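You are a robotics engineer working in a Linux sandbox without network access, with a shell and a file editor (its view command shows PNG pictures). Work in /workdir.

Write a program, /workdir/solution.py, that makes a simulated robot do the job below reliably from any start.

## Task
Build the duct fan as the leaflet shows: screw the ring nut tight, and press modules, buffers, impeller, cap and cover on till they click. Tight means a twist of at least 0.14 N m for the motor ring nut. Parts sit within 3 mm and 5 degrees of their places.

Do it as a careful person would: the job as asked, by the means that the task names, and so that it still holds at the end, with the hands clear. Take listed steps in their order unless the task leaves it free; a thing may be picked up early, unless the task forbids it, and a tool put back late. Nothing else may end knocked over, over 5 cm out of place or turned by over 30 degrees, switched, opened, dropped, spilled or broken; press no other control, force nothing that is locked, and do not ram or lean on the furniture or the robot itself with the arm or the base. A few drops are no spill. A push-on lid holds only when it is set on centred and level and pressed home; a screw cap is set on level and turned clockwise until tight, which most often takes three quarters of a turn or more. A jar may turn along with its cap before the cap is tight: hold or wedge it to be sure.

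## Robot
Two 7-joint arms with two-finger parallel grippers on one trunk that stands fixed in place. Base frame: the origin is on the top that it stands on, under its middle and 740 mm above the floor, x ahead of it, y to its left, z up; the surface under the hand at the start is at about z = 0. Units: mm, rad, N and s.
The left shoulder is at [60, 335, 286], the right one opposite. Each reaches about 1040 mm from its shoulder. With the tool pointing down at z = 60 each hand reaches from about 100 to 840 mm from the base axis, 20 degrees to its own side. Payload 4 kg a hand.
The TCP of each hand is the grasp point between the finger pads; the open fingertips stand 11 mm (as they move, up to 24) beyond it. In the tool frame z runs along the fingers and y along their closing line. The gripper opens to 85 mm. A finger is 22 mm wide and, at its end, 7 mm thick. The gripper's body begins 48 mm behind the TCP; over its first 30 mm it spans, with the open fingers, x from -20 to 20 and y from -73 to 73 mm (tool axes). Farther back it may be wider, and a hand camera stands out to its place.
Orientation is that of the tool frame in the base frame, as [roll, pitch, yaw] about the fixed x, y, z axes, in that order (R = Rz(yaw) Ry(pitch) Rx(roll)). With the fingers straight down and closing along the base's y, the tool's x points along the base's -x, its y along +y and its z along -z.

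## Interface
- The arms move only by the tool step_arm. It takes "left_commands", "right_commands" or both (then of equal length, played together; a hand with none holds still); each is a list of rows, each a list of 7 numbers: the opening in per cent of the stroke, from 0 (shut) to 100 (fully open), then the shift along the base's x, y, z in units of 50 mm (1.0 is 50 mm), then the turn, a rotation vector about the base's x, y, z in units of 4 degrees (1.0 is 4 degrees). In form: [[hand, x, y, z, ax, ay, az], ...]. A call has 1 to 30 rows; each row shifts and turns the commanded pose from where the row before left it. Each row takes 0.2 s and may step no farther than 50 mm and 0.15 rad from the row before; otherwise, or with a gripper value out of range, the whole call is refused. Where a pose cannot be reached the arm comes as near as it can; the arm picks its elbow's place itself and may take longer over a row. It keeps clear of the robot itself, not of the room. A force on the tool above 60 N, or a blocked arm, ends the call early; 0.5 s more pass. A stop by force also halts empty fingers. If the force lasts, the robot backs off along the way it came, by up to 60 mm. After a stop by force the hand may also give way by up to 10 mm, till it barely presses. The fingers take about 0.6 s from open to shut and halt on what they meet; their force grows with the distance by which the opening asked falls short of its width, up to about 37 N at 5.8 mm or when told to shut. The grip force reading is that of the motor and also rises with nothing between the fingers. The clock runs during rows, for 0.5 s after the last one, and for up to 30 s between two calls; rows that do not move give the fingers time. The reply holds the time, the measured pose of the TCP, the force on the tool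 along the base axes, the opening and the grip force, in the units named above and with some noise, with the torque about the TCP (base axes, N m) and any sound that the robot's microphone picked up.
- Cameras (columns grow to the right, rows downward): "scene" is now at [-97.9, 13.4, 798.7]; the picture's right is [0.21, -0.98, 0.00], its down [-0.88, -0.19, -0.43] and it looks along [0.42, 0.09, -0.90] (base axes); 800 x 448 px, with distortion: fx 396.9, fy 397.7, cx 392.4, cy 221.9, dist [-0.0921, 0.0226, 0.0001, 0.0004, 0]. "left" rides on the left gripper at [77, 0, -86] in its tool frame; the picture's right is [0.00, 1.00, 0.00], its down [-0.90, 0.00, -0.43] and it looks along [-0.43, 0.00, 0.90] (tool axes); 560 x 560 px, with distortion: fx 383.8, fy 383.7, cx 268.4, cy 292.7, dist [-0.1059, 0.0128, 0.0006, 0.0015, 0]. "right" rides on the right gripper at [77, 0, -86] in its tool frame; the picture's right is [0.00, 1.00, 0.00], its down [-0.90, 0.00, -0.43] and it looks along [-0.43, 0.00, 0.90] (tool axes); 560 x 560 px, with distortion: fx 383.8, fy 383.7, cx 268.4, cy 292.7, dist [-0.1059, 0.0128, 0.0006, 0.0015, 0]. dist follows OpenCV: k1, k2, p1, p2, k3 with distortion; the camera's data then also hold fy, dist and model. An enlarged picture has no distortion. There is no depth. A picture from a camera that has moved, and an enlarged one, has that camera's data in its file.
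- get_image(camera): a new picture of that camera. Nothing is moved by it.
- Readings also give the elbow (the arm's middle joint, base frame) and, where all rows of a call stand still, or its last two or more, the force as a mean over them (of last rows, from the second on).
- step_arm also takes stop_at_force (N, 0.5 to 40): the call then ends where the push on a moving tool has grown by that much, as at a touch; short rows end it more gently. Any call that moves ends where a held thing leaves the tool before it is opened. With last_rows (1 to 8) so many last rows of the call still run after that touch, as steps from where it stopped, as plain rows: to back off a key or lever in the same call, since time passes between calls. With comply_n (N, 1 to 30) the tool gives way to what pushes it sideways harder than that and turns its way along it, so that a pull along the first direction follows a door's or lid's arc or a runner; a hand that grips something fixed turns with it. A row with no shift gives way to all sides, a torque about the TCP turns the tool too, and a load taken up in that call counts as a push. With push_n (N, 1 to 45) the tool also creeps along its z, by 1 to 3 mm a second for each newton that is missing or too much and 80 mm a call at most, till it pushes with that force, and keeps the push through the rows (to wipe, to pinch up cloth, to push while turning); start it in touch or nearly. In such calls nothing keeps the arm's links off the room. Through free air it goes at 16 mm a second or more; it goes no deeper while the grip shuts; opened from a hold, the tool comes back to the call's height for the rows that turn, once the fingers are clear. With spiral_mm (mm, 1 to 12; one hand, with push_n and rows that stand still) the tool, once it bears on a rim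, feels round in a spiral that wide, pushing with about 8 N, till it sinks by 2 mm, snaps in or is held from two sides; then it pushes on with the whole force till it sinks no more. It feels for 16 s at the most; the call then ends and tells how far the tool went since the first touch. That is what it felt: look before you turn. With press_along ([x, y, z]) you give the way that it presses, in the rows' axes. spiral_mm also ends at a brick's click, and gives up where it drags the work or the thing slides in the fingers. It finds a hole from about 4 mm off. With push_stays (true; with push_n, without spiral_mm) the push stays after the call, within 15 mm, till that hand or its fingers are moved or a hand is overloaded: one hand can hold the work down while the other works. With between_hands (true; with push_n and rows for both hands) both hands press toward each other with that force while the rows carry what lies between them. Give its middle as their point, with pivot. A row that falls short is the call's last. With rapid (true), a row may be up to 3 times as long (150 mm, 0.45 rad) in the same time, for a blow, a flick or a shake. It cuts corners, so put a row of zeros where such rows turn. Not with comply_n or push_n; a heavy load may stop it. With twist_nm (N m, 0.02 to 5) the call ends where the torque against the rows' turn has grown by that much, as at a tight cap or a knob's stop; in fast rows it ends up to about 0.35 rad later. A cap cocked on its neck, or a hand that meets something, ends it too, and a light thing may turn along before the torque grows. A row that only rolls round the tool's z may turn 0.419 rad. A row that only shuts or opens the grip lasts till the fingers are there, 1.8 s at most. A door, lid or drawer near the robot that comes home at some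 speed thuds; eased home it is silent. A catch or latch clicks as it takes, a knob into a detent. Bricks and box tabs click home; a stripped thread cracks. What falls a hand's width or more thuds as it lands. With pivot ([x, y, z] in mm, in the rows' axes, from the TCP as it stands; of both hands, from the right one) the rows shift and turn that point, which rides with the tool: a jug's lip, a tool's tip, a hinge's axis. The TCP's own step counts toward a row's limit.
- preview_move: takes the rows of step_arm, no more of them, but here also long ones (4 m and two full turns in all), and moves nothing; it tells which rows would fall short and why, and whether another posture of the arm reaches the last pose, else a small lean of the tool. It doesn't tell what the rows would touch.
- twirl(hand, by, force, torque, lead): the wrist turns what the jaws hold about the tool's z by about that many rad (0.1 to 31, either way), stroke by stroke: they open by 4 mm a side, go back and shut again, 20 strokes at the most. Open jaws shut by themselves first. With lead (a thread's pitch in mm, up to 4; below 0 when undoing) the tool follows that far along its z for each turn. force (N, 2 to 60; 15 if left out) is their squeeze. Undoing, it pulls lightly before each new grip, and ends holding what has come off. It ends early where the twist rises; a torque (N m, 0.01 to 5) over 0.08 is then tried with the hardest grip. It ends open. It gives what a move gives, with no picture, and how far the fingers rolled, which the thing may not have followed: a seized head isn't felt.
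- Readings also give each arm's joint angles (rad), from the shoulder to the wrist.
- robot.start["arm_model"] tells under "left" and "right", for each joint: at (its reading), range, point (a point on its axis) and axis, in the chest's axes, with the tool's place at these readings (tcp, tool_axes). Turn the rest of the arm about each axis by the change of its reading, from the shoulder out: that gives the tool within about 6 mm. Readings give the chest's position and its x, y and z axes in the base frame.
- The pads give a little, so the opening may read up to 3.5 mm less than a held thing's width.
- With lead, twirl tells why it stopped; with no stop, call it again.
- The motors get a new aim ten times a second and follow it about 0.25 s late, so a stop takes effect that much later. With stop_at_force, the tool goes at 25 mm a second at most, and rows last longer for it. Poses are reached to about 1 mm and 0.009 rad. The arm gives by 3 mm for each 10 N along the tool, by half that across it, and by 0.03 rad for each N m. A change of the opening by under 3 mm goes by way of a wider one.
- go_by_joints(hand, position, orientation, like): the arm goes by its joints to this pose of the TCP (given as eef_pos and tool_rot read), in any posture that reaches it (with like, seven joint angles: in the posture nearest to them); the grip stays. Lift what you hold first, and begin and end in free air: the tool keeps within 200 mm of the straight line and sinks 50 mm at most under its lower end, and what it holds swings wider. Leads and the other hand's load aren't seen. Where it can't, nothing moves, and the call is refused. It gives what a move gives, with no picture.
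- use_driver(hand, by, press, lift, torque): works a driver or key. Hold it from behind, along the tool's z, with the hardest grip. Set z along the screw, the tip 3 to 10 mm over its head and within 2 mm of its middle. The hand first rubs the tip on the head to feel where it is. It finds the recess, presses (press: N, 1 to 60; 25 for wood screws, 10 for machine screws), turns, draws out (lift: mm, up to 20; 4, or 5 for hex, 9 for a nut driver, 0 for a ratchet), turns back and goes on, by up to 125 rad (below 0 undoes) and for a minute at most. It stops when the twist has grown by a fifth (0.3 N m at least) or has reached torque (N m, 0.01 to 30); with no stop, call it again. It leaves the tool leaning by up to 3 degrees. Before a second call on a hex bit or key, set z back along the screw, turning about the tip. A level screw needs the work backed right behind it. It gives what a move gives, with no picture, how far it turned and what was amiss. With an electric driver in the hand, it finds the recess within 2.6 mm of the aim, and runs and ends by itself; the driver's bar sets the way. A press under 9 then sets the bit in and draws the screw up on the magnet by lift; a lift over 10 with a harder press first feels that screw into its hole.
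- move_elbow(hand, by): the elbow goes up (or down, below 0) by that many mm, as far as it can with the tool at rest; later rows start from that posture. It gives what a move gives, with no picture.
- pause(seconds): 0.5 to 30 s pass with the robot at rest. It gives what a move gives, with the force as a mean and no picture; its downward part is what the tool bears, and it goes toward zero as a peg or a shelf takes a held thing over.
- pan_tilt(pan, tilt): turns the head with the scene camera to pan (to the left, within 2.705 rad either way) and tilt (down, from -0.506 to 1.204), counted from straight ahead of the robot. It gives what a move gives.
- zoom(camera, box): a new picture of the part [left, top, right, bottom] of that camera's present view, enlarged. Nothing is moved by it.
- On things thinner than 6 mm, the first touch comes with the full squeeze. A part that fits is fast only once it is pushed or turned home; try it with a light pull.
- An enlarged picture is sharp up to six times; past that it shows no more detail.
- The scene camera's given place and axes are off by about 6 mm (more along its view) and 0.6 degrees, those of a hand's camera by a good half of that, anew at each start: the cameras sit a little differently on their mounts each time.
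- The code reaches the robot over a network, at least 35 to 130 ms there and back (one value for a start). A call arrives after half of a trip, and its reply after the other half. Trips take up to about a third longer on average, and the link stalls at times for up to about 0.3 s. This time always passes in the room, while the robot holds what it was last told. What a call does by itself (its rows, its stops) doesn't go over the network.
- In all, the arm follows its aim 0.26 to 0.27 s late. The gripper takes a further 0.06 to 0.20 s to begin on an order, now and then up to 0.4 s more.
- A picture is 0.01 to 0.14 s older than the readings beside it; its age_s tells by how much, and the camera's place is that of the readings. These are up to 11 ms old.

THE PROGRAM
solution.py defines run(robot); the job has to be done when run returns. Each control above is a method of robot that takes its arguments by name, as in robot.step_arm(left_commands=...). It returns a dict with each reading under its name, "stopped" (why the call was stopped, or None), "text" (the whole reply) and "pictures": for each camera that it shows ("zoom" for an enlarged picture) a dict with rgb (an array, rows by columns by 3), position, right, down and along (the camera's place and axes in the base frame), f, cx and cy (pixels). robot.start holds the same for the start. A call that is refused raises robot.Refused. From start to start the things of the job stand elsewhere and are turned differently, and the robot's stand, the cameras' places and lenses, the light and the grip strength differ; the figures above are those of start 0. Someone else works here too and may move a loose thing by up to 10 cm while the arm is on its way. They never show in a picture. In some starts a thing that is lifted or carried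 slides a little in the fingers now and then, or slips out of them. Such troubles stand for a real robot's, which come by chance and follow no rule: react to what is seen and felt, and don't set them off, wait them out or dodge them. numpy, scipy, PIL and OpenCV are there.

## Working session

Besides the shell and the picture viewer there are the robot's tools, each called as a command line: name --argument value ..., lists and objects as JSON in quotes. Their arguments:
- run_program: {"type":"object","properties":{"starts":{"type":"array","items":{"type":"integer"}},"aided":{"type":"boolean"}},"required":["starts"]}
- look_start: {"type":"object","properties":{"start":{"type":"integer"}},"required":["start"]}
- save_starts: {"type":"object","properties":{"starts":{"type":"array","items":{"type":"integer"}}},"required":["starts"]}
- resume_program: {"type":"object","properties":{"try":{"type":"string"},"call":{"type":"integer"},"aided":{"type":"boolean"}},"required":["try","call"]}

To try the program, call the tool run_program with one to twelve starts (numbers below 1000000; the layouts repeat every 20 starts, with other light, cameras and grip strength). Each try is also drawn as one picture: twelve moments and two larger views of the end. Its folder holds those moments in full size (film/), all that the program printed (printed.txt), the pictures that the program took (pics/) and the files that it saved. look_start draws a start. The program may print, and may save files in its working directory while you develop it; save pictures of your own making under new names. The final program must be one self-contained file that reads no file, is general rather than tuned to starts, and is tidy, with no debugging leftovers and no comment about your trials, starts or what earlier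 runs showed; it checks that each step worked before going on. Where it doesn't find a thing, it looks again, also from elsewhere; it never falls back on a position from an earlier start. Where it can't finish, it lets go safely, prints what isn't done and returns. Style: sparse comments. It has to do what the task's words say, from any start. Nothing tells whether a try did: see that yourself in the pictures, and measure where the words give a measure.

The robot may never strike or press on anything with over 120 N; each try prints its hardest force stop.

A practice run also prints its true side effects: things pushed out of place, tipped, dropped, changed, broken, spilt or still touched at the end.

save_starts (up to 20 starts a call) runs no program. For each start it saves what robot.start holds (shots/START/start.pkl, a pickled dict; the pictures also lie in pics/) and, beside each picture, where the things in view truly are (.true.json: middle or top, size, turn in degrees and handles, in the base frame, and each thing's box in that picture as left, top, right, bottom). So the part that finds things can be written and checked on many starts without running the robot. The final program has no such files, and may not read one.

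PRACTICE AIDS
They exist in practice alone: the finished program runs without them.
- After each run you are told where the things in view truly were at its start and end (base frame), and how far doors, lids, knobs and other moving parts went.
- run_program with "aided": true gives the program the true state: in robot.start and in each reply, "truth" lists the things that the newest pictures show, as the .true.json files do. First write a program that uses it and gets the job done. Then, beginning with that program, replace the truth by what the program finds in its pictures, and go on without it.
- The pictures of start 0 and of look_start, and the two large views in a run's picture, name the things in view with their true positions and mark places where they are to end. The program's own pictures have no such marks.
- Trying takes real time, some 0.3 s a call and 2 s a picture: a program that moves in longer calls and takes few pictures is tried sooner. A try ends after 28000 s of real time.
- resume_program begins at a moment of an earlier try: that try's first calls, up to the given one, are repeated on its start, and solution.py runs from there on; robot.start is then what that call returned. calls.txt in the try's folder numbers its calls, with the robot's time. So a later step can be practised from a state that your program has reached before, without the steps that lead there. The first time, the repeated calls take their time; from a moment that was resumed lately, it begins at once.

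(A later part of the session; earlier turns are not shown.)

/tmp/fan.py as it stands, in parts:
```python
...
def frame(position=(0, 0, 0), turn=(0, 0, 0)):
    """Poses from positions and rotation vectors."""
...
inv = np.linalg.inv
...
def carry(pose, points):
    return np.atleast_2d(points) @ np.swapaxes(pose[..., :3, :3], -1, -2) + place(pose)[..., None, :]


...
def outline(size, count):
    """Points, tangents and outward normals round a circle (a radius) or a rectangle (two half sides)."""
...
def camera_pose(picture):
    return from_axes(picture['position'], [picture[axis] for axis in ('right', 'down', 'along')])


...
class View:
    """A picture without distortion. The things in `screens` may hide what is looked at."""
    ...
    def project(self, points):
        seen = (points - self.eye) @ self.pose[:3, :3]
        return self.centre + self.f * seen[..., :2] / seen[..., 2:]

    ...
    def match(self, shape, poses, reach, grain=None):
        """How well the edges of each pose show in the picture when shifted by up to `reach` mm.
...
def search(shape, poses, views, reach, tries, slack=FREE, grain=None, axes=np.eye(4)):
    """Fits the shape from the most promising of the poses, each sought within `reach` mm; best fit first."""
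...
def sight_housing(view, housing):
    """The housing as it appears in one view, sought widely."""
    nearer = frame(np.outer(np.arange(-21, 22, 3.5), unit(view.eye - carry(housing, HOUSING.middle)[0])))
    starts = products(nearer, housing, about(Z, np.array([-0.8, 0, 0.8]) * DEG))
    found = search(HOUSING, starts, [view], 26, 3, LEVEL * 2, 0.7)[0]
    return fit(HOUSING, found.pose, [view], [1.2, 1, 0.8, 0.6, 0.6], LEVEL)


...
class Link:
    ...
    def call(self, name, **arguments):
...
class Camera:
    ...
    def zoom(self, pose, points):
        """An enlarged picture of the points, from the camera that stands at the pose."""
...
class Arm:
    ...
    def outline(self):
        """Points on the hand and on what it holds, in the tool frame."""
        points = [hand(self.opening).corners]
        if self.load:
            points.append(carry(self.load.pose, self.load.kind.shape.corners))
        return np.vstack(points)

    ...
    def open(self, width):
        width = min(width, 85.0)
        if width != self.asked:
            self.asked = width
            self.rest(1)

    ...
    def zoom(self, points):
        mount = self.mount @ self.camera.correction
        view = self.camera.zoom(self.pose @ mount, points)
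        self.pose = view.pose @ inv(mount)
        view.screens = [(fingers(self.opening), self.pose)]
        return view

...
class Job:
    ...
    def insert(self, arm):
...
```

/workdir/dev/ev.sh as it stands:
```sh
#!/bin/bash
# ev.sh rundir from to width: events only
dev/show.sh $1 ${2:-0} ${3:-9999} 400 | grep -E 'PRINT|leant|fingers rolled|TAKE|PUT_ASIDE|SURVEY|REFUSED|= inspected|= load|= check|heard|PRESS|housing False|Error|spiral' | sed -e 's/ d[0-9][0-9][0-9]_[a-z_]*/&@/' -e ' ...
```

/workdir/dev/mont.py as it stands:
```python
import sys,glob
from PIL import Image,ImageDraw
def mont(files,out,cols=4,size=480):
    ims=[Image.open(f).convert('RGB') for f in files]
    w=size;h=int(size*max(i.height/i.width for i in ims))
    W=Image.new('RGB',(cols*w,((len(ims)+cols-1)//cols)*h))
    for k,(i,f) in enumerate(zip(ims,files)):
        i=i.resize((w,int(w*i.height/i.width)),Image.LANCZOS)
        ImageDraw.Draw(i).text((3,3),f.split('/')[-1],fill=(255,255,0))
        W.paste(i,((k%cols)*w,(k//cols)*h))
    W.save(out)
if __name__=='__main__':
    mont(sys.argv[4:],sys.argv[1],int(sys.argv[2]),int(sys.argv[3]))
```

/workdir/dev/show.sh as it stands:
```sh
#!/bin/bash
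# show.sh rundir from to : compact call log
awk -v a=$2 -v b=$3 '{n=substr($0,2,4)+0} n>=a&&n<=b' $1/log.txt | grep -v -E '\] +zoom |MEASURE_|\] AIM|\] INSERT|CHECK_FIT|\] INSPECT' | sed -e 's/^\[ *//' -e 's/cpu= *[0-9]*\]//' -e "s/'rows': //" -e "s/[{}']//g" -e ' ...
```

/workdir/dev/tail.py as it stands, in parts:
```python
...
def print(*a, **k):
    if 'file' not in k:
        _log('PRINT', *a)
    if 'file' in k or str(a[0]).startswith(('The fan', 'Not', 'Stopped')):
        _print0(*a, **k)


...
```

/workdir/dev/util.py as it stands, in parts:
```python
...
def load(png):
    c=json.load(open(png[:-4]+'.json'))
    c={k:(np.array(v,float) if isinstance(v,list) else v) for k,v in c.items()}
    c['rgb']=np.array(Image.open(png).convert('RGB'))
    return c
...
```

```bash
cd /workdir; dev/ev.sh runs/024_start47 0 150 210 | head -40; echo; dev/ev.sh runs/024_start41 0 9999 190 | sed -n '1,70p' | grep -v "= check\|= load"
```

```text
22 SURVEY [motor, ring nut, terminal block, humidity module, timer module, rubber buffer, impeller, shaft cap, air guide ring, cover]
39 = inspected True right motor sup 0.39 d001 mid [ 573.62 -241.54 46.61] lean 16.9 err [-1.38 -0.54 2.61] tt 18
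39 TAKE motor right cost 1.2 width 6 opening 22 tool lean 17 held lean 0 [ 0. -0. 75.16]
48 = load motor sup 0.48 d002 in tool [ 1.67 0.52 73.01] 0.0 alt 0.48/0.61 [-0.96 0.02 2.52] 0.2 mid [ 575.26 -240.43 160.01] lean 16.9 err [-0.74 0.57 4.01] tt 17
52 = load motor sup 0.52 d003 in tool [ 1.71 0.58 73.02] 0.0 alt 0.52/0.61 [-0.77 -0.02 1.42] 0.5 mid [322.76 124.21 120.69] lean 0.2 err [-0.24 -0.79 4.69] tt 0
60 = check motor seen True latched False sup 0.63 d006 [ 0.3 0.67 -0.01] 0.4 mid [322.88 123.57 74.02] lean 0.5 err [-1.12 -1.43 1.02] tt 0
71 = inspected True right ring nut sup 0.48 d007 mid [180.62 231.03 16.23] lean 13.6 err [-0.38 0.03 4.23] tt 13
71 TAKE ring nut right cost 4.1 width 54.5 opening 70.5 tool lean 14 held lean 0 [-6. 0. 22.43]
75 PRINT Trying again: the ring nut is no longer where it was.
80 = inspected False right ring nut sup 0.16 d008 mid [180.62 231.03 16.23] lean 13.6 err [94.62 8.03 9.23] tt 0
80 SURVEY [ring nut]
94 = inspected True right ring nut sup 0.53 d009 mid [ 84.9 223.33 6.6 ] lean 0.0 err [-1.1 0.33 -0.4 ] tt 0
94 TAKE ring nut right cost 3.6 width 54.5 opening 70.5 tool lean 0 held lean 0 [-6. 0. 22.43]
97 PRINT Trying again: the ring nut is no longer where it was.
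103 = inspected True right ring nut sup 0.56 d010 mid [ 84.44 223.69 6.6 ] lean 0.0 err [-1.56 0.69 -0.4 ] tt 0
103 TAKE ring nut right cost 5.9 width 54.5 opening 70.5 tool lean 0 held lean 0 [-6. -0. 22.43]
103 PRINT Trying again: there is no free way.
109 = inspected True right ring nut sup 0.55 d011 mid [ 84.48 223.66 6.6 ] lean 0.0 err [-1.52 0.66 -0.4 ] tt 0
109 TAKE ring nut right cost 7.1 width 54.5 opening 70.5 tool lean 0 held lean 0 [-6. 0. 22.43]
112 PRINT Trying again: the ring nut is no longer where it was.
118 = inspected True right ring nut sup 0.54 d012 mid [ 84.7 223.57 6.6 ] lean 0.0 err [-1.3 0.57 -0.4 ] tt 0
118 TAKE ring nut right cost 7.6 width 54.5 opening 70.5 tool lean 16 held lean 16 [-2.34 0. 24.1 ]
120 REFUSED go_by_joints [ 88. 221. 133.] go_by_joints was refused: it found no way there; nothing moved
120 PRINT Trying again: go_by_joints was refused: it found no way there; nothing moved.
125 = inspected True right ring nut sup 0.54 d013 mid [ 84.59 223.69 6.6 ] lean 0.0 err [-1.41 0.69 -0.4 ] tt 0
125 TAKE ring nut right cost 8.0 width 54.5 opening 70.5 tool lean 24 held lean 24 [-6.46 -0. 23.69]
134 = load ring nut sup 0.65 d014 in tool [-6.15 0.49 20.96] 24.0 alt 0.65/0.63 [ 0.14 0.02 -0.27] 0.3 mid [ 83.91 220.79 123.5 ] lean 0.2 err [-0.09 -2.21 1.5 ] tt 0
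134 PUT_ASIDE 
143 = inspected True right ring nut sup 0.51 d015 mid [123.21 202.09 10.41] lean 0.0 err [-0.79 0.09 3.41] tt 0
143 TAKE ring nut right cost 0.7 width 54.5 opening 70.5 tool lean 0 held lean 0 [ 0. -0. 24.43]

22 SURVEY [motor, ring nut, terminal block, humidity module, timer module, rubber buffer, impeller, shaft cap, air guide ring, cover]
40 = inspected True left motor sup 0.65 d001 mid [520.58 110.2 48.25] lean 0.0 err [-0.42 0.2 -0.75] tt 0
40 TAKE motor left cost 7.7 width 6 opening 22 tool lean 16 held lean 16 [17.09 0. 72.76]
50 PUT_ASIDE 
60 = inspected True left motor sup 0.61 d003 mid [450.28 549.54 39.25] lean 0.0 err [-0.72 -0.46 -0.75] tt 0
60 TAKE motor left cost 0.3 width 6 opening 22 tool lean 0 held lean 0 [ 0. 0. 75.16]
86 = inspected True right ring nut sup 0.53 d009 mid [ 259.32 -140.43 15.6 ] lean 0.0 err [-0.68 -0.43 -0.4 ] tt 0
86 TAKE ring nut left cost 1.0 width 54.5 opening 70.5 tool lean 0 held lean 0 [ 0. 0. 24.43]
104 twirl left hand: left, by: 25, lead: np.float64(1.5), torque: 0.28 -> pos [324.8 25.5 92. ] F [-0.6 -0.3 0.6] fingers rolled: 15.184 | strokes: 6
105 twirl left hand: left, by: 25, lead: np.float64(1.5), torque: 0.28 -> pos [324.3 25.1 91.1] F [0.6 0.3 0.8] STOP the twist at the wrist rose to the torque asked for fingers rolled: 5.166
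106 twirl left hand: left, by: 25, lead: np.float64(1.5), torque: 0.28 -> pos [324.4 25.1 91.1] F [ 0.9 0.1 -0.1] STOP the twist at the wrist rose to the torque asked for fingers rolled: 0.0
115 = inspected True right terminal block sup 0.76 d015 mid [ 387.48 -395.82 20.4 ] lean 0.0 err [-0.52 0.18 -0.6 ] tt 0
115 TAKE terminal block right cost 1.6 width 18 opening 34 tool lean 0 held lean 0 [ 0. -0. 34.05]
130 right stop_at_force: 4, 9 open 0 d [ 0. 0. -12.11] -> pos [392.2 24.1 101.9] F [-0.3 -0.8 -2.5] STOP 9 (right hand): touch heard: snap
138 = inspected True right humidity module sup 0.82 d021 mid [ 426.35 -303.48 20.35] lean 0.0 err [-0.65 -0.48 -0.65] tt 0
138 TAKE humidity module right cost 0.6 width 18 opening 34 tool lean 0 held lean 0 [ 0. -0. 34.05]
153 right stop_at_force: 4, 9 open 0 d [ 0. 0. -12.79] r [ 0. -0. 0.] -> pos [324.9 -42.2 102.5] F [0.8 1.1 0.4] STOP 9 (right hand): touch heard: snap
167 = inspected True left timer module sup 0.54 d027 mid [ 174.55 -233.72 8.75] lean 90.0 err [ 0.55 0.28 -0.25] tt 90
167 TAKE timer module left cost 16.6 width 48 opening 64 tool lean 0 held lean 90 [-11. 0. 17.11]
171 PRINT Trying again: the timer module is no longer where it was.
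176 = inspected False left timer module sup 0.17 d028 mid [ 174.55 -233.72 8.75] lean 90.0 err [ 21.55 -74.72 -0.25] tt 90
176 SURVEY [timer module]
194 = inspected True left timer module sup 0.55 d029 mid [ 153.74 -158.7 8.75] lean 90.0 err [ 0.74 0.3 -0.25] tt 90
194 TAKE timer module left cost 15.2 width 48 opening 64 tool lean 0 held lean 90 [11. -0. 15.11]
202 PUT_ASIDE 
215 = inspected True left timer module sup 0.59 d031 mid [ 152.49 -174.75 8.75] lean 90.0 err [ 0.49 0.25 -0.25] tt 90
215 TAKE timer module left cost 15.5 width 48 opening 64 tool lean 0 held lean 90 [11. -0. 15.11]
224 PUT_ASIDE 
237 = inspected True left timer module sup 0.61 d033 mid [ 152.8 -174.83 8.75] lean 90.0 err [-0.2 0.17 -0.25] tt 90
237 TAKE timer module left cost 15.2 width 48 opening 64 tool lean 0 held lean 90 [11. -0. 15.11]
246 PUT_ASIDE 
259 = inspected True left timer module sup 0.64 d035 mid [ 151.52 -174.61 8.75] lean 90.0 err [ 0.52 0.39 -0.25] tt 90
259 TAKE timer module left cost 15.5 width 48 opening 64 tool lean 0 held lean 90 [11. -0. 15.11]
268 PUT_ASIDE 
281 = inspected True left timer module sup 0.64 d037 mid [ 152.22 -174.83 8.75] lean 90.0 err [ 0.22 0.17 -0.25] tt 90
281 TAKE timer module left cost 15.5 width 48 opening 64 tool lean 0 held lean 90 [11. -0. 15.11]
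290 PUT_ASIDE 
303 = inspected True left timer module sup 0.63 d039 mid [ 153.04 -175.12 8.75] lean 90.0 err [ 0.04 -0.12 -0.25] tt 90
303 TAKE timer module left cost 15.1 width 48 opening 64 tool lean 0 held lean 90 [11. -0. 15.11]
312 PUT_ASIDE 
325 = inspected True left timer module sup 0.58 d041 mid [ 152.46 -174.65 8.75] lean 90.0 err [ 0.46 0.35 -0.25] tt 90
325 TAKE timer module left cost 15.5 width 48 opening 64 tool lean 0 held lean 90 [11. -0. 15.11]
334 PUT_ASIDE 
347 = inspected True left timer module sup 0.60 d043 mid [ 152.77 -175.48 8.75] lean 90.0 err [ 0.77 -0.48 -0.25] tt 90
347 TAKE timer module left cost 15.5 width 48 opening 64 tool lean 0 held lean 90 [11. -0. 15.11]
356 PUT_ASIDE 
369 = inspected True left timer module sup 0.56 d045 mid [ 152.24 -175.81 8.75] lean 90.0 err [ 0.24 0.19 -0.25] tt 90
369 TAKE timer module left cost 15.5 width 48 opening 64 tool lean 0 held lean 90 [11. -0. 15.11]
```

```bash
cd /workdir; export OMP_NUM_THREADS=1; dev/show.sh runs/024_start47 143 205 200 | grep -v "go_by_joints\|open [0-9]* d \[0. 0. 0.\] ->" | cut -c1-170 | head -48; python3 - <<'E'
import json,glob
for s in 0,1,3,15:
    t=json.load(open(glob.glob(f'/workdir/shots/{s}/pics/*scene.true.json')[0])); t=t if isinstance(t,list) else t['things']
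    print([x for x in t if 'leaflet' in x['name']])
E
cat > dev/pic_at.py <<'E'
import sys,glob,re
# pic_at.py run call... : the picture files taken at those calls
run=sys.argv[1]; calls=[l.split() for l in open(run+'/calls.txt') if l[0].isdigit() or l.strip()[0].isdigit()]
files=sorted(f for f in glob.glob(run+'/pics/*.png') if not re.search(r'/000_',f))
z=[int(c[0]) for c in calls if c[-1]=='zoom']; zf=[f for f in files if 'zoom' in f]
print(' '.join(zf[z.index(int(c))] for c in sys.argv[2:]))
E
grep -n "zoom" runs/024_start47/calls.txt | awk '{print $1}' | tr '\n' ' ' | cut -c1-600; ls runs/024_start47/pics/*zoom.png | wc -l; grep -c zoom runs/024_start47/calls.txt
```

```text
143 t= 319.8 = inspected True right ring nut sup 0.51 ev 94 d015_inspect_ring_nut mid [123.21 202.09 10.41] lean 0.0 err [-0.79 0.09 3.41] tt 0
143 t= 319.8 best_grasp 1.6 s
143 t= 319.8 TAKE ring nut right cost 0.7 width 54.5 opening 70.5 tool lean 0 held lean 0 [ 0. -0. 24.43]
146 t= 329.9 right stop_at_force: 5, 19 open 70 d [ 0. 0. -72.79] -> pos [123.2 202.4 58.4] F [ 0.8 0.3 -0.4] Tz 0.04 open 70.9 q3/7 0.014 -0.651 
148 t= 331.0 right 2 open 70 d [-0.41 0.51 -0.01] r [ 0. -0. 0.] -> pos [123.2 202.5 58.6] F [ 0.1 0.3 -0.2] Tz 0.0 open 70.9 q3/7 0.014 -0.651 
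149 t= 333.2 right stop_at_force: 4, 8 open 70 d [ 0. 0. -30.] -> pos [123. 202.7 28.2] F [-0.7 -0.7 0. ] Tz 0.0 open 70.9 q3/7 0.012 -0.651 
151 t= 336.6 right 5 open 0 d [ 0. 0. 109.46] -> pos [123.6 202.1 137.6] F [0.1 0.1 0.5] Tz 0.0 open 53.8 q3/7 0.009 -0.656 
152 t= 336.6 = load ring nut sup 0.55 ev 57 d016_load_ring_nut in tool [-1.21 0.5 26.26] 0.6 alt 0.26/0.55 [-1.18 0.17 3.25] 0.6 mid [121.94 201.45 118.26] lean 0.8 err [
155 t= 342.5 right stop_at_force: 4, 8 open 0 d [ 0. 0. -32.] -> pos [324.2 124.6 123.9] F [-0.7 0.1 -0.3] Tz -0.03 open 52.0 q3/7 -0.003 -0.515 
156 t= 342.5 = load ring nut sup 0.41 ev 23 d017_load_ring_nut in tool [-0.21 0.54 26.26] 0.6 alt 0.41/0.50 [-1. -0.03 1.4 ] 0.1 mid [322.94 124.41 104.22] lean 0.4 err [
157 t= 342.5 = housing True right sup 0.51 ev 87 d018_housing [322.33 124.27 1.92] [ 0.04 0.01 -0.39] [[324.0, 124.0, 44.0]]
158 t= 345.5 right stop_at_force: 4, 7 open 0 d [ -2. 0.2 -11.86] r [ 0.02 -0. 0.01] -> pos [322.3 125.2 110.5] F [-0.1 -0.6 0.3] Tz 0.01 open 52.0 q3/7 -0.005 -0.517 
159 t= 347.9 right stop_at_force: 4, 14 open 0 d [ 0. 0. -20.32] r [ 0. -0. 0.] -> pos [325.6 122.7 106. ] F [ 1.9 -2.8 3.4] Tz 0.0 open 36.7 q3/7 -0.003 -0.515 STOP 9 (r
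162 t= 360.4 right stop_at_force: 3.2, 5 open 0 d [ 0. 0. 10.] -> pos [326.5 122.4 110.7] F [ 0.5 1.8 -2.8] Tz -0.01 open 5.9 q3/7 -0.021 -0.492 STOP 5 (right hand): touc
163 t= 361.4 insert TROUBLE the ring nut sticks
163 t= 361.4 PRINT Trying again: the ring nut sticks.
164 t= 362.4 right 2 open 14 d [ 0. 0. 27.96] -> pos [327.5 122.8 139.4] F [0. 0.6 0.3] Tz 0.0 open 14.0 q3/7 -0.023 -0.492 
169 t= 370.5 = inspected True left ring nut sup 0.55 ev 104 d019_inspect_ring_nut mid [325.61 124.61 75.52] lean 0.0 err [-0.39 0.61 -1.48] tt 0
169 t= 370.5 best_grasp 2.8 s
169 t= 370.5 TAKE ring nut right cost 1.9 width 54.5 opening 70.5 tool lean 0 held lean 0 [ 0. -0. 24.43]
173 t= 385.4 right stop_at_force: 5, 2 open 70 d [ 0. 0. -7.67] -> pos [326.7 125.1 123.7] F [0.3 0. 0. ] Tz 0.01 open 70.9 q3/7 -0.038 -0.272 
174 t= 385.4 take TROUBLE the ring nut is no longer where it was
174 t= 385.4 PRINT Trying again: the ring nut is no longer where it was.
175 t= 386.6 right 2 open 70 d [0. 0. 7.33] -> pos [325.2 124.8 131.8] F [-0.2 0. 0.7] Tz -0.03 open 70.9 q3/7 -0.038 -0.272 
180 t= 394.9 = inspected True left ring nut sup 0.55 ev 106 d020_inspect_ring_nut mid [325.55 124.7 75.66] lean 0.0 err [-0.45 0.7 -1.34] tt 0
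180 t= 394.9 best_grasp 1.7 s
180 t= 394.9 TAKE ring nut right cost 2.2 width 54.5 opening 70.5 tool lean 0 held lean 0 [ 0. -0. 24.43]
183 t= 407.3 right stop_at_force: 5, 2 open 70 d [ 0. 0. -7.53] r [ 0. -0. 0.] -> pos [325.5 124.6 123.7] F [ 0.9 -0.4 -0.4] Tz 0.01 open 70.9 q3/7 -0.002 0.791 
184 t= 407.3 take TROUBLE the ring nut is no longer where it was
184 t= 407.3 PRINT Trying again: the ring nut is no longer where it was.
185 t= 408.5 right 2 open 70 d [0. 0. 7.53] -> pos [325.5 124.9 131.1] F [-0.8 0.2 0.1] Tz 0.0 open 70.9 q3/7 -0.003 0.789 
190 t= 417.1 = inspected True left ring nut sup 0.56 ev 110 d021_inspect_ring_nut mid [325.62 124.82 75.59] lean 0.0 err [-0.38 0.82 -1.41] tt 0
190 t= 417.1 best_grasp 2.2 s
190 t= 417.1 TAKE ring nut left cost 3.0 width 54.5 opening 70.5 tool lean 0 held lean 0 [ 0. -0. 24.43]
193 t= 426.0 left stop_at_force: 5, 2 open 70 d [ 0. 0. -7.61] r [ 0. 0. -0.] -> pos [325.5 123.7 123.3] F [-0.2 -0.6 0.3] Tz 0.0 open 70.5 q3/7 -0.024 0.894 
195 t= 427.2 left 2 open 70 d [ 0.36 -0.14 0. ] -> pos [326.6 123.8 123.5] F [-0.4 0.1 0. ] Tz -0.01 open 70.5 q3/7 -0.024 0.895 
196 t= 429.4 left stop_at_force: 4, 8 open 70 d [ 0. 0. -30.] -> pos [325.6 124.6 93. ] F [-1.1 0.1 -0.2] Tz 0.04 open 70.5 q3/7 -0.024 0.89 
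198 t= 432.2 left stop_at_force: 3.2, 5 open 0 d [ 0. 0. 10.] -> pos [325.4 124.7 93.4] F [-0.6 0.1 0.1] Tz 0.01 open 54.7 q3/7 -0.026 0.888 STOP 3 (left hand): touch 
199 t= 433.8 take TROUBLE the ring nut sticks
199 t= 433.8 PRINT Trying again: the ring nut sticks.
199 t= 433.8 fit_one TROUBLE the ring nut could not be fitted
199 t= 433.8 PRINT Stopped: the ring nut could not be fitted.
200 t= 434.8 left 2 open 63 d [ 0. 0. 39.72] -> pos [326.4 125.5 131.7] F [0.6 0. 0.4] Tz 0.02 open 62.8 q3/7 -0.035 0.894 
202 t= 440.5 PRINT Not fitted: ring nut, terminal block, humidity module, timer module, rubber buffer, impeller, shaft cap, air guide ring, cover
[{'name': 'duct fan leaflet', 'centre': [670.0, 125.0, 133.0], 'size': [420.0, 193.0, 265.0], 'yaw': -90.0, 'tilt': 0, 'foot_top_z': [0.0, 265.0], 'box': [326, -22, 521, 129]}]
[{'name': 'duct fan leaflet', 'centre': [680.0, 52.0, 133.0], 'size': [420.0, 193.0, 265.0], 'yaw': -91.0, 'tilt': 0, 'foot_top_z': [0.0, 265.0], 'box': [293, 16, 466, 138]}]
[{'name': 'duct fan leaflet', 'centre': [678.0, 239.0, 133.0], 'size': [420.0, 193.0, 265.0], 'yaw': -91.0, 'tilt': 0, 'foot_top_z': [0.0, 265.0], 'box': [339, 40, 487, 167]}]
[{'name': 'duct fan leaflet', 'centre': [627.0, -161.0, 133.0], 'size': [420.0, 193.0, 265.0], 'yaw': -91.0, 'tilt': 0, 'foot_top_z': [0.0, 265.0], 'box': [277, 1, 460, 148]}]
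3:3 4:4 7:7 9:9 11:11 13:13 16:16 18:18 20:20 22:22 26:26 27:27 28:28 29:29 30:30 31:31 33:33 35:35 37:37 39:39 43:43 48:48 52:52 53:53 59:59 60:60 63:63 66:66 69:69 71:71 75:75 78:78 80:80 85:85 86:86 87:87 88:88 89:89 90:90 92:92 94:94 97:97 100:100 103:103 106:106 109:109 112:112 115:115 118:118 121:121 124:124 128:128 133:133 140:140 142:142 146:146 151:151 155:155 156:156 166:166 168:168 173:173 177:177 179:179 183:183 187:187 189:189 193:193 
68
68
```

```bash
cd /workdir; export OMP_NUM_THREADS=1; grep -h "calibrated" runs/024_start47/log.txt runs/024_start41/log.txt runs/020_start*/log.txt | cut -c27-150 | head -8; python3 dev/mont.py pics/m1.png 4 300 $(python3 dev/pic_at.py runs/024_start47 97 112 173 183 151 155) runs/024_start47/d018*.jpg runs/024_start47/d017*.jpg
```

```text
calibrated left [324.96 125.45  -1.27] [ 0.    0.   -0.07] [ 2.12 -2.23  2.26] [ 0.32 -0.12  0.16]
calibrated right [324.17 125.09   2.17] [ 0.    0.   -0.39] [-1.07  3.29  0.3 ] [ 0.05 -0.27  0.49]
calibrated left [324.76  25.09  -0.24] [ 0.    0.   -0.01] [-3.38  2.34 -0.99] [ 0.09 -0.02 -0.02]
calibrated right [324.31  24.7   -0.55] [ 0.    0.   -0.04] [-1.58  1.52 -1.13] [ 0.39 -0.31 -0.13]
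calibrated left [325.78 124.96  -0.37] [0.   0.   0.02] [ 0.65 -0.91  6.76] [0.18 0.27 0.09]
calibrated right [325.07 124.62   0.52] [ 0.    0.   -0.16] [ 3.18 -1.67 -5.74] [ 0.29  0.16 -0.36]
calibrated left [324.52  25.03  -1.01] [ 0.    0.   -0.09] [-1.38 -3.38  2.04] [0.08 0.41 0.55]
calibrated right [325.34  25.14  -0.33] [ 0.    0.   -0.04] [-0.85  0.63 -1.71] [ 0.08 -0.23  0.03]
```

View /workdir/pics/m1.png

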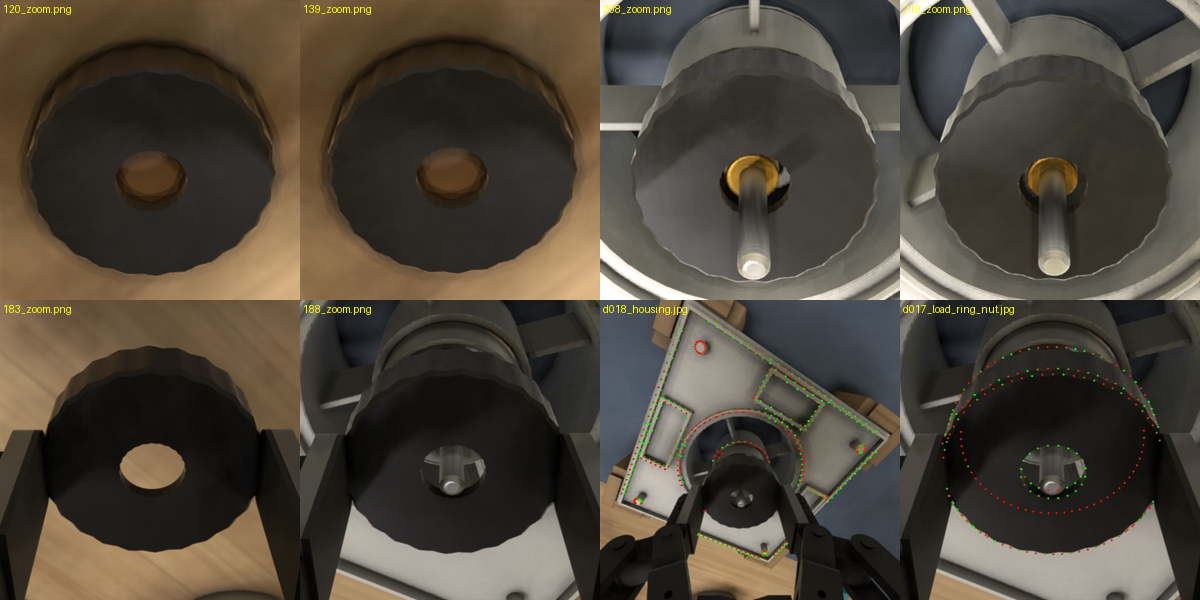

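```bash
cd /workdir; export OMP_NUM_THREADS=1; cat > dev/an_cal.py <<'E'
import sys; sys.path.insert(0,'/workdir/dev')
from lib import *
import re
def zooms(run):
    calls=[l.split() for l in open(run+'/calls.txt') if l.strip()[0].isdigit()]
    zf=sorted(glob.glob(run+'/pics/*zoom.png')); z=[int(c[0]) for c in calls if c[-1]=='zoom']
    return dict(zip(z,zf))
def raw(f):
    j=json.load(open(f[:-3]+'json')); return View(np.array(Image.open(f).convert('RGB')),camera_pose(j),j['f'],(j['cx'],j['cy']))
def cal_views(run):
    zs=zooms(run); out={}; cur=None
    for l in open(run+'/log.txt'):
        if '] CALIBRATE' in l: cur=[]
        m=re.match(r'\[ *(\d+).*zoom \{.camera.: .(left|right)',l)
        if m and cur is not None: cur.append(zs[int(m[1])])
        m=re.search(r'calibrated (\w+) \[(.*?)\]',l)
        if m: out[m[1]]=(cur,np.array(m[2].split(),float)); cur=None
        if 'SURVEY' in l: break
    return out
if __name__=='__main__':
  res={}
  for run in sys.argv[1:]:
    for side,(files,h) in cal_views(run).items():
        housing=frame(np.round(h/25)*25)
        S=[]
        for f in files:
            v=raw(f); found=sight_housing(v,housing)
            if found.support>0.45: S.append((v,found.pose,found.support))
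        res[run,side]=(housing,[(v.pose,v.f,v.centre,p,s) for v,p,s in S])
        print(run,side,len(S),[round(s,2) for *_,s in S],flush=True)
  pickle.dump(res,open('/workdir/dev/sightings.pkl','wb'))
E
timeout 560 python3 dev/an_cal.py runs/024_start47 runs/024_start41 runs/020_start* runs/019_start16 runs/018_start* 2>&1 | tail -32
```

```text
runs/024_start47 left 4 [np.float64(0.61), np.float64(0.62), np.float64(0.64), np.float64(0.66)]
runs/024_start47 right 4 [np.float64(0.52), np.float64(0.54), np.float64(0.55), np.float64(0.52)]
runs/024_start41 left 4 [np.float64(0.6), np.float64(0.61), np.float64(0.64), np.float64(0.65)]
runs/024_start41 right 4 [np.float64(0.58), np.float64(0.64), np.float64(0.61), np.float64(0.69)]
runs/020_start0 left 4 [np.float64(0.64), np.float64(0.6), np.float64(0.59), np.float64(0.58)]
runs/020_start0 right 4 [np.float64(0.55), np.float64(0.6), np.float64(0.64), np.float64(0.67)]
runs/020_start1 left 4 [np.float64(0.59), np.float64(0.6), np.float64(0.62), np.float64(0.6)]
runs/020_start1 right 4 [np.float64(0.57), np.float64(0.62), np.float64(0.64), np.float64(0.63)]
runs/020_start15 left 4 [np.float64(0.55), np.float64(0.56), np.float64(0.54), np.float64(0.54)]
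runs/020_start15 right 4 [np.float64(0.57), np.float64(0.59), np.float64(0.59), np.float64(0.61)]
runs/020_start2 left 4 [np.float64(0.59), np.float64(0.6), np.float64(0.62), np.float64(0.61)]
runs/020_start2 right 4 [np.float64(0.58), np.float64(0.64), np.float64(0.64), np.float64(0.63)]
runs/020_start3 left 6 [np.float64(0.67), np.float64(0.58), np.float64(0.62), np.float64(0.62), np.float64(0.62), np.float64(0.62)]
runs/020_start3 right 4 [np.float64(0.59), np.float64(0.59), np.float64(0.62), np.float64(0.6)]
runs/020_start5 left 4 [np.float64(0.59), np.float64(0.57), np.float64(0.61), np.float64(0.59)]
runs/020_start5 right 4 [np.float64(0.57), np.float64(0.61), np.float64(0.7), np.float64(0.68)]
runs/020_start7 left 4 [np.float64(0.66), np.float64(0.6), np.float64(0.65), np.float64(0.65)]
runs/020_start7 right 4 [np.float64(0.56), np.float64(0.55), np.float64(0.53), np.float64(0.53)]
runs/020_start8 left 4 [np.float64(0.58), np.float64(0.54), np.float64(0.6), np.float64(0.59)]
runs/020_start8 right 4 [np.float64(0.61), np.float64(0.63), np.float64(0.63), np.float64(0.67)]
runs/019_start16 left 4 [np.float64(0.61), np.float64(0.62), np.float64(0.65), np.float64(0.66)]
runs/019_start16 right 4 [np.float64(0.63), np.float64(0.57), np.float64(0.61), np.float64(0.64)]
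runs/018_start10 left 4 [np.float64(0.59), np.float64(0.59), np.float64(0.61), np.float64(0.63)]
runs/018_start10 right 4 [np.float64(0.57), np.float64(0.66), np.float64(0.62), np.float64(0.6)]
runs/018_start12 left 4 [np.float64(0.55), np.float64(0.54), np.float64(0.55), np.float64(0.57)]
runs/018_start12 right 4 [np.float64(0.53), np.float64(0.55), np.float64(0.57), np.float64(0.56)]
runs/018_start16 left 4 [np.float64(0.62), np.float64(0.61), np.float64(0.64), np.float64(0.66)]
runs/018_start16 right 4 [np.float64(0.62), np.float64(0.57), np.float64(0.61), np.float64(0.64)]
runs/018_start9 left 4 [np.float64(0.6), np.float64(0.57), np.float64(0.59), np.float64(0.62)]
runs/018_start9 right 4 [np.float64(0.57), np.float64(0.61), np.float64(0.66), np.float64(0.62)]
```

```bash
cd /workdir; export OMP_NUM_THREADS=1; cat > dev/an_cal2.py <<'E'
import sys; sys.path.insert(0,'/workdir/dev')
from lib import *
res=pickle.load(open('/workdir/dev/sightings.pkl','rb'))
marks = np.vstack([outline(80.0, 8)[0], 0 * Z]) + 72 * Z
def cal(S,housing,zs,tilt=1e-3,fs=1e-6,ys=1e3):
    def unk(x): return frame(x[:3], x[3:6]/1000), housing@frame(x[6:9], np.r_[x[10:12],x[9]]/1000)
    def mis(x,full=True):
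        c,pose=unk(x)
        e=[(v.project(carry(v.pose@inv(v.pose@c)@pose,marks))-v.centre)*(1+x[12]/1000)+v.centre-v.project(carry(ap,marks)) for v,ap in S]
        return np.r_[np.ravel(e),x[:6]/15,x[8]/zs,x[10:12]/tilt,x[12]/fs] if full else np.array(e)
    x=least_squares(mis,np.zeros(13),loss='soft_l1').x
    return x,np.sqrt((mis(x,False)**2).mean())
for (run,side),(h,S) in res.items():
    S=[(View(np.zeros((2,2,3),np.uint8),p,f,c),ap) for p,f,c,ap,s in S]
    x,r=cal(S,h,1.5); x0,r0=cal(S,h,0.01); x1,r1=cal(S,h,15,30); x2,r2=cal(S,h,0.01,1e-3,50)
    print(f'{run[5:]:12}{side[0]} z {x[8]:5.2f} yaw {x[9]/17.45:5.2f} cz {x[2]:5.1f} rms {r:.2f} | z=0: cz {x0[2]:5.1f} rms {r0:.2f} | tilt free: z {x1[8]:5.2f} tilt {x1[10:12]/17.45} rms {r1:.2f} | f free {x2[12]/10:5.2f}% cz {x2[2]:5.1f} rms {r2:.2f}')
E
timeout 560 python3 dev/an_cal2.py
```

```text
024_start47 l z -1.27 yaw -0.07 cz   2.3 rms 0.36 | z=0: cz   1.2 rms 0.56 | tilt free: z -1.41 tilt [0.15 0.04] rms 0.34 | f free -0.23% cz   1.8 rms 0.55
024_start47 r z  2.17 yaw -0.39 cz   0.3 rms 0.43 | z=0: cz   1.3 rms 0.71 | tilt free: z  2.44 tilt [0.23 0.19] rms 0.37 | f free  0.24% cz   0.8 rms 0.71
024_start41 l z -0.24 yaw -0.01 cz  -1.0 rms 0.12 | z=0: cz  -1.1 rms 0.12 | tilt free: z -0.30 tilt [-0.07  0.06] rms 0.09 | f free -0.08% cz  -0.9 rms 0.12
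024_start41 r z -0.55 yaw -0.04 cz  -1.1 rms 0.30 | z=0: cz  -1.6 rms 0.34 | tilt free: z -0.54 tilt [-0.02  0.14] rms 0.28 | f free -0.38% cz  -0.6 rms 0.28
020_start0  l z -0.37 yaw  0.02 cz   6.8 rms 0.22 | z=0: cz   6.4 rms 0.25 | tilt free: z -0.30 tilt [-0.15  0.01] rms 0.19 | f free  0.06% cz   6.3 rms 0.25
020_start0  r z  0.52 yaw -0.16 cz  -5.7 rms 0.23 | z=0: cz  -5.3 rms 0.25 | tilt free: z  0.63 tilt [ 0.13 -0.07] rms 0.21 | f free  0.07% cz  -5.5 rms 0.25
020_start1  l z -1.01 yaw -0.09 cz   2.0 rms 0.10 | z=0: cz   1.5 rms 0.19 | tilt free: z -1.29 tilt [-0.06 -0.02] rms 0.08 | f free -0.14% cz   1.8 rms 0.18
020_start1  r z -0.33 yaw -0.04 cz  -1.7 rms 0.16 | z=0: cz  -2.0 rms 0.18 | tilt free: z -0.36 tilt [-0.05 -0.05] rms 0.15 | f free -0.07% cz  -1.8 rms 0.18
020_start15 l z -1.61 yaw  0.06 cz   3.7 rms 0.25 | z=0: cz   2.9 rms 0.36 | tilt free: z -1.96 tilt [-0.14 -0.1 ] rms 0.20 | f free  0.02% cz   2.8 rms 0.36
020_start15 r z -0.07 yaw  0.13 cz   3.0 rms 0.24 | z=0: cz   2.9 rms 0.24 | tilt free: z  0.12 tilt [-0.12 -0.07] rms 0.22 | f free -0.00% cz   2.9 rms 0.24
020_start2  l z -0.22 yaw  0.19 cz   4.0 rms 0.14 | z=0: cz   3.9 rms 0.14 | tilt free: z -0.25 tilt [-0.08 -0.03] rms 0.12 | f free -0.17% cz   4.3 rms 0.12
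020_start2  r z -0.81 yaw  0.23 cz   2.1 rms 0.21 | z=0: cz   1.4 rms 0.32 | tilt free: z -0.88 tilt [-0.05 -0.12] rms 0.18 | f free  0.04% cz   1.3 rms 0.32
020_start3  l z -1.48 yaw  0.05 cz   2.4 rms 0.23 | z=0: cz   1.1 rms 0.83 | tilt free: z -1.50 tilt [-0.02 -0.1 ] rms 0.22 | f free  0.11% cz   0.8 rms 0.83
020_start3  r z -1.20 yaw -0.04 cz  -2.1 rms 0.21 | z=0: cz  -3.1 rms 0.33 | tilt free: z -1.44 tilt [-0.03 -0.11] rms 0.18 | f free -0.16% cz  -2.7 rms 0.32
020_start5  l z -1.32 yaw -0.02 cz   2.5 rms 0.17 | z=0: cz   1.4 rms 0.44 | tilt free: z -1.45 tilt [0.11 0.01] rms 0.14 | f free  0.02% cz   1.4 rms 0.44
020_start5  r z  1.24 yaw -0.28 cz  -3.7 rms 0.27 | z=0: cz  -2.8 rms 0.33 | tilt free: z  1.70 tilt [ 0.05 -0.03] rms 0.25 | f free  0.06% cz  -2.9 rms 0.33
020_start7  l z -0.93 yaw -0.02 cz  -4.5 rms 0.22 | z=0: cz  -5.3 rms 0.35 | tilt free: z -0.91 tilt [-0.11  0.03] rms 0.20 | f free  0.17% cz  -5.7 rms 0.34
020_start7  r z  0.98 yaw  0.09 cz  -1.9 rms 0.23 | z=0: cz  -1.3 rms 0.29 | tilt free: z  1.21 tilt [-0.02 -0.01] rms 0.22 | f free  0.21% cz  -1.8 rms 0.27
020_start8  l z -1.41 yaw  0.16 cz  -3.3 rms 0.16 | z=0: cz  -4.5 rms 0.45 | tilt free: z -1.56 tilt [ 0.01 -0.11] rms 0.13 | f free -0.08% cz  -4.4 rms 0.45
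020_start8  r z  1.34 yaw  0.30 cz  -1.8 rms 0.44 | z=0: cz  -0.9 rms 0.50 | tilt free: z  1.73 tilt [ 0.13 -0.03] rms 0.43 | f free  0.64% cz  -2.7 rms 0.39
019_start16 l z -0.89 yaw  0.26 cz  -0.1 rms 0.10 | z=0: cz  -1.1 rms 0.22 | tilt free: z -1.02 tilt [-0.    0.03] rms 0.09 | f free -0.48% cz   0.5 rms 0.21
019_start16 r z  0.45 yaw -0.15 cz  -9.0 rms 0.18 | z=0: cz  -8.7 rms 0.19 | tilt free: z  0.63 tilt [-0.02  0.02] rms 0.18 | f free -0.03% cz  -8.6 rms 0.19
018_start10 l z  0.30 yaw -0.16 cz   2.4 rms 0.13 | z=0: cz   2.7 rms 0.16 | tilt free: z  0.33 tilt [0.08 0.06] rms 0.10 | f free -0.03% cz   2.8 rms 0.16
018_start10 r z  0.66 yaw -0.24 cz -11.5 rms 0.19 | z=0: cz -11.0 rms 0.25 | tilt free: z  0.77 tilt [0.08 0.1 ] rms 0.16 | f free -0.41% cz  -9.6 rms 0.24
018_start12 l z -0.50 yaw -0.13 cz -12.4 rms 0.27 | z=0: cz -12.9 rms 0.29 | tilt free: z -0.76 tilt [-0.08  0.15] rms 0.24 | f free -0.58% cz -10.9 rms 0.27
018_start12 r z  0.26 yaw -0.05 cz  -9.2 rms 0.33 | z=0: cz  -8.9 rms 0.35 | tilt free: z  0.19 tilt [0.17 0.13] rms 0.30 | f free -0.32% cz  -7.8 rms 0.35
018_start16 l z -1.37 yaw -0.16 cz   0.1 rms 0.09 | z=0: cz  -1.4 rms 0.30 | tilt free: z -1.57 tilt [-0.02  0.05] rms 0.08 | f free -0.55% cz   0.4 rms 0.29
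018_start16 r z  0.31 yaw -0.01 cz  -9.0 rms 0.13 | z=0: cz  -8.8 rms 0.14 | tilt free: z  0.46 tilt [0.   0.01] rms 0.13 | f free  0.25% cz  -9.7 rms 0.13
018_start9  l z -1.64 yaw -0.07 cz   4.9 rms 0.27 | z=0: cz   3.1 rms 0.45 | tilt free: z -1.88 tilt [-0.17  0.  ] rms 0.22 | f free -0.44% cz   4.5 rms 0.45
018_start9  r z  0.17 yaw  0.09 cz   3.5 rms 0.23 | z=0: cz   3.6 rms 0.23 | tilt free: z  0.11 tilt [-0.11 -0.13] rms 0.19 | f free -0.05% cz   3.8 rms 0.23
```

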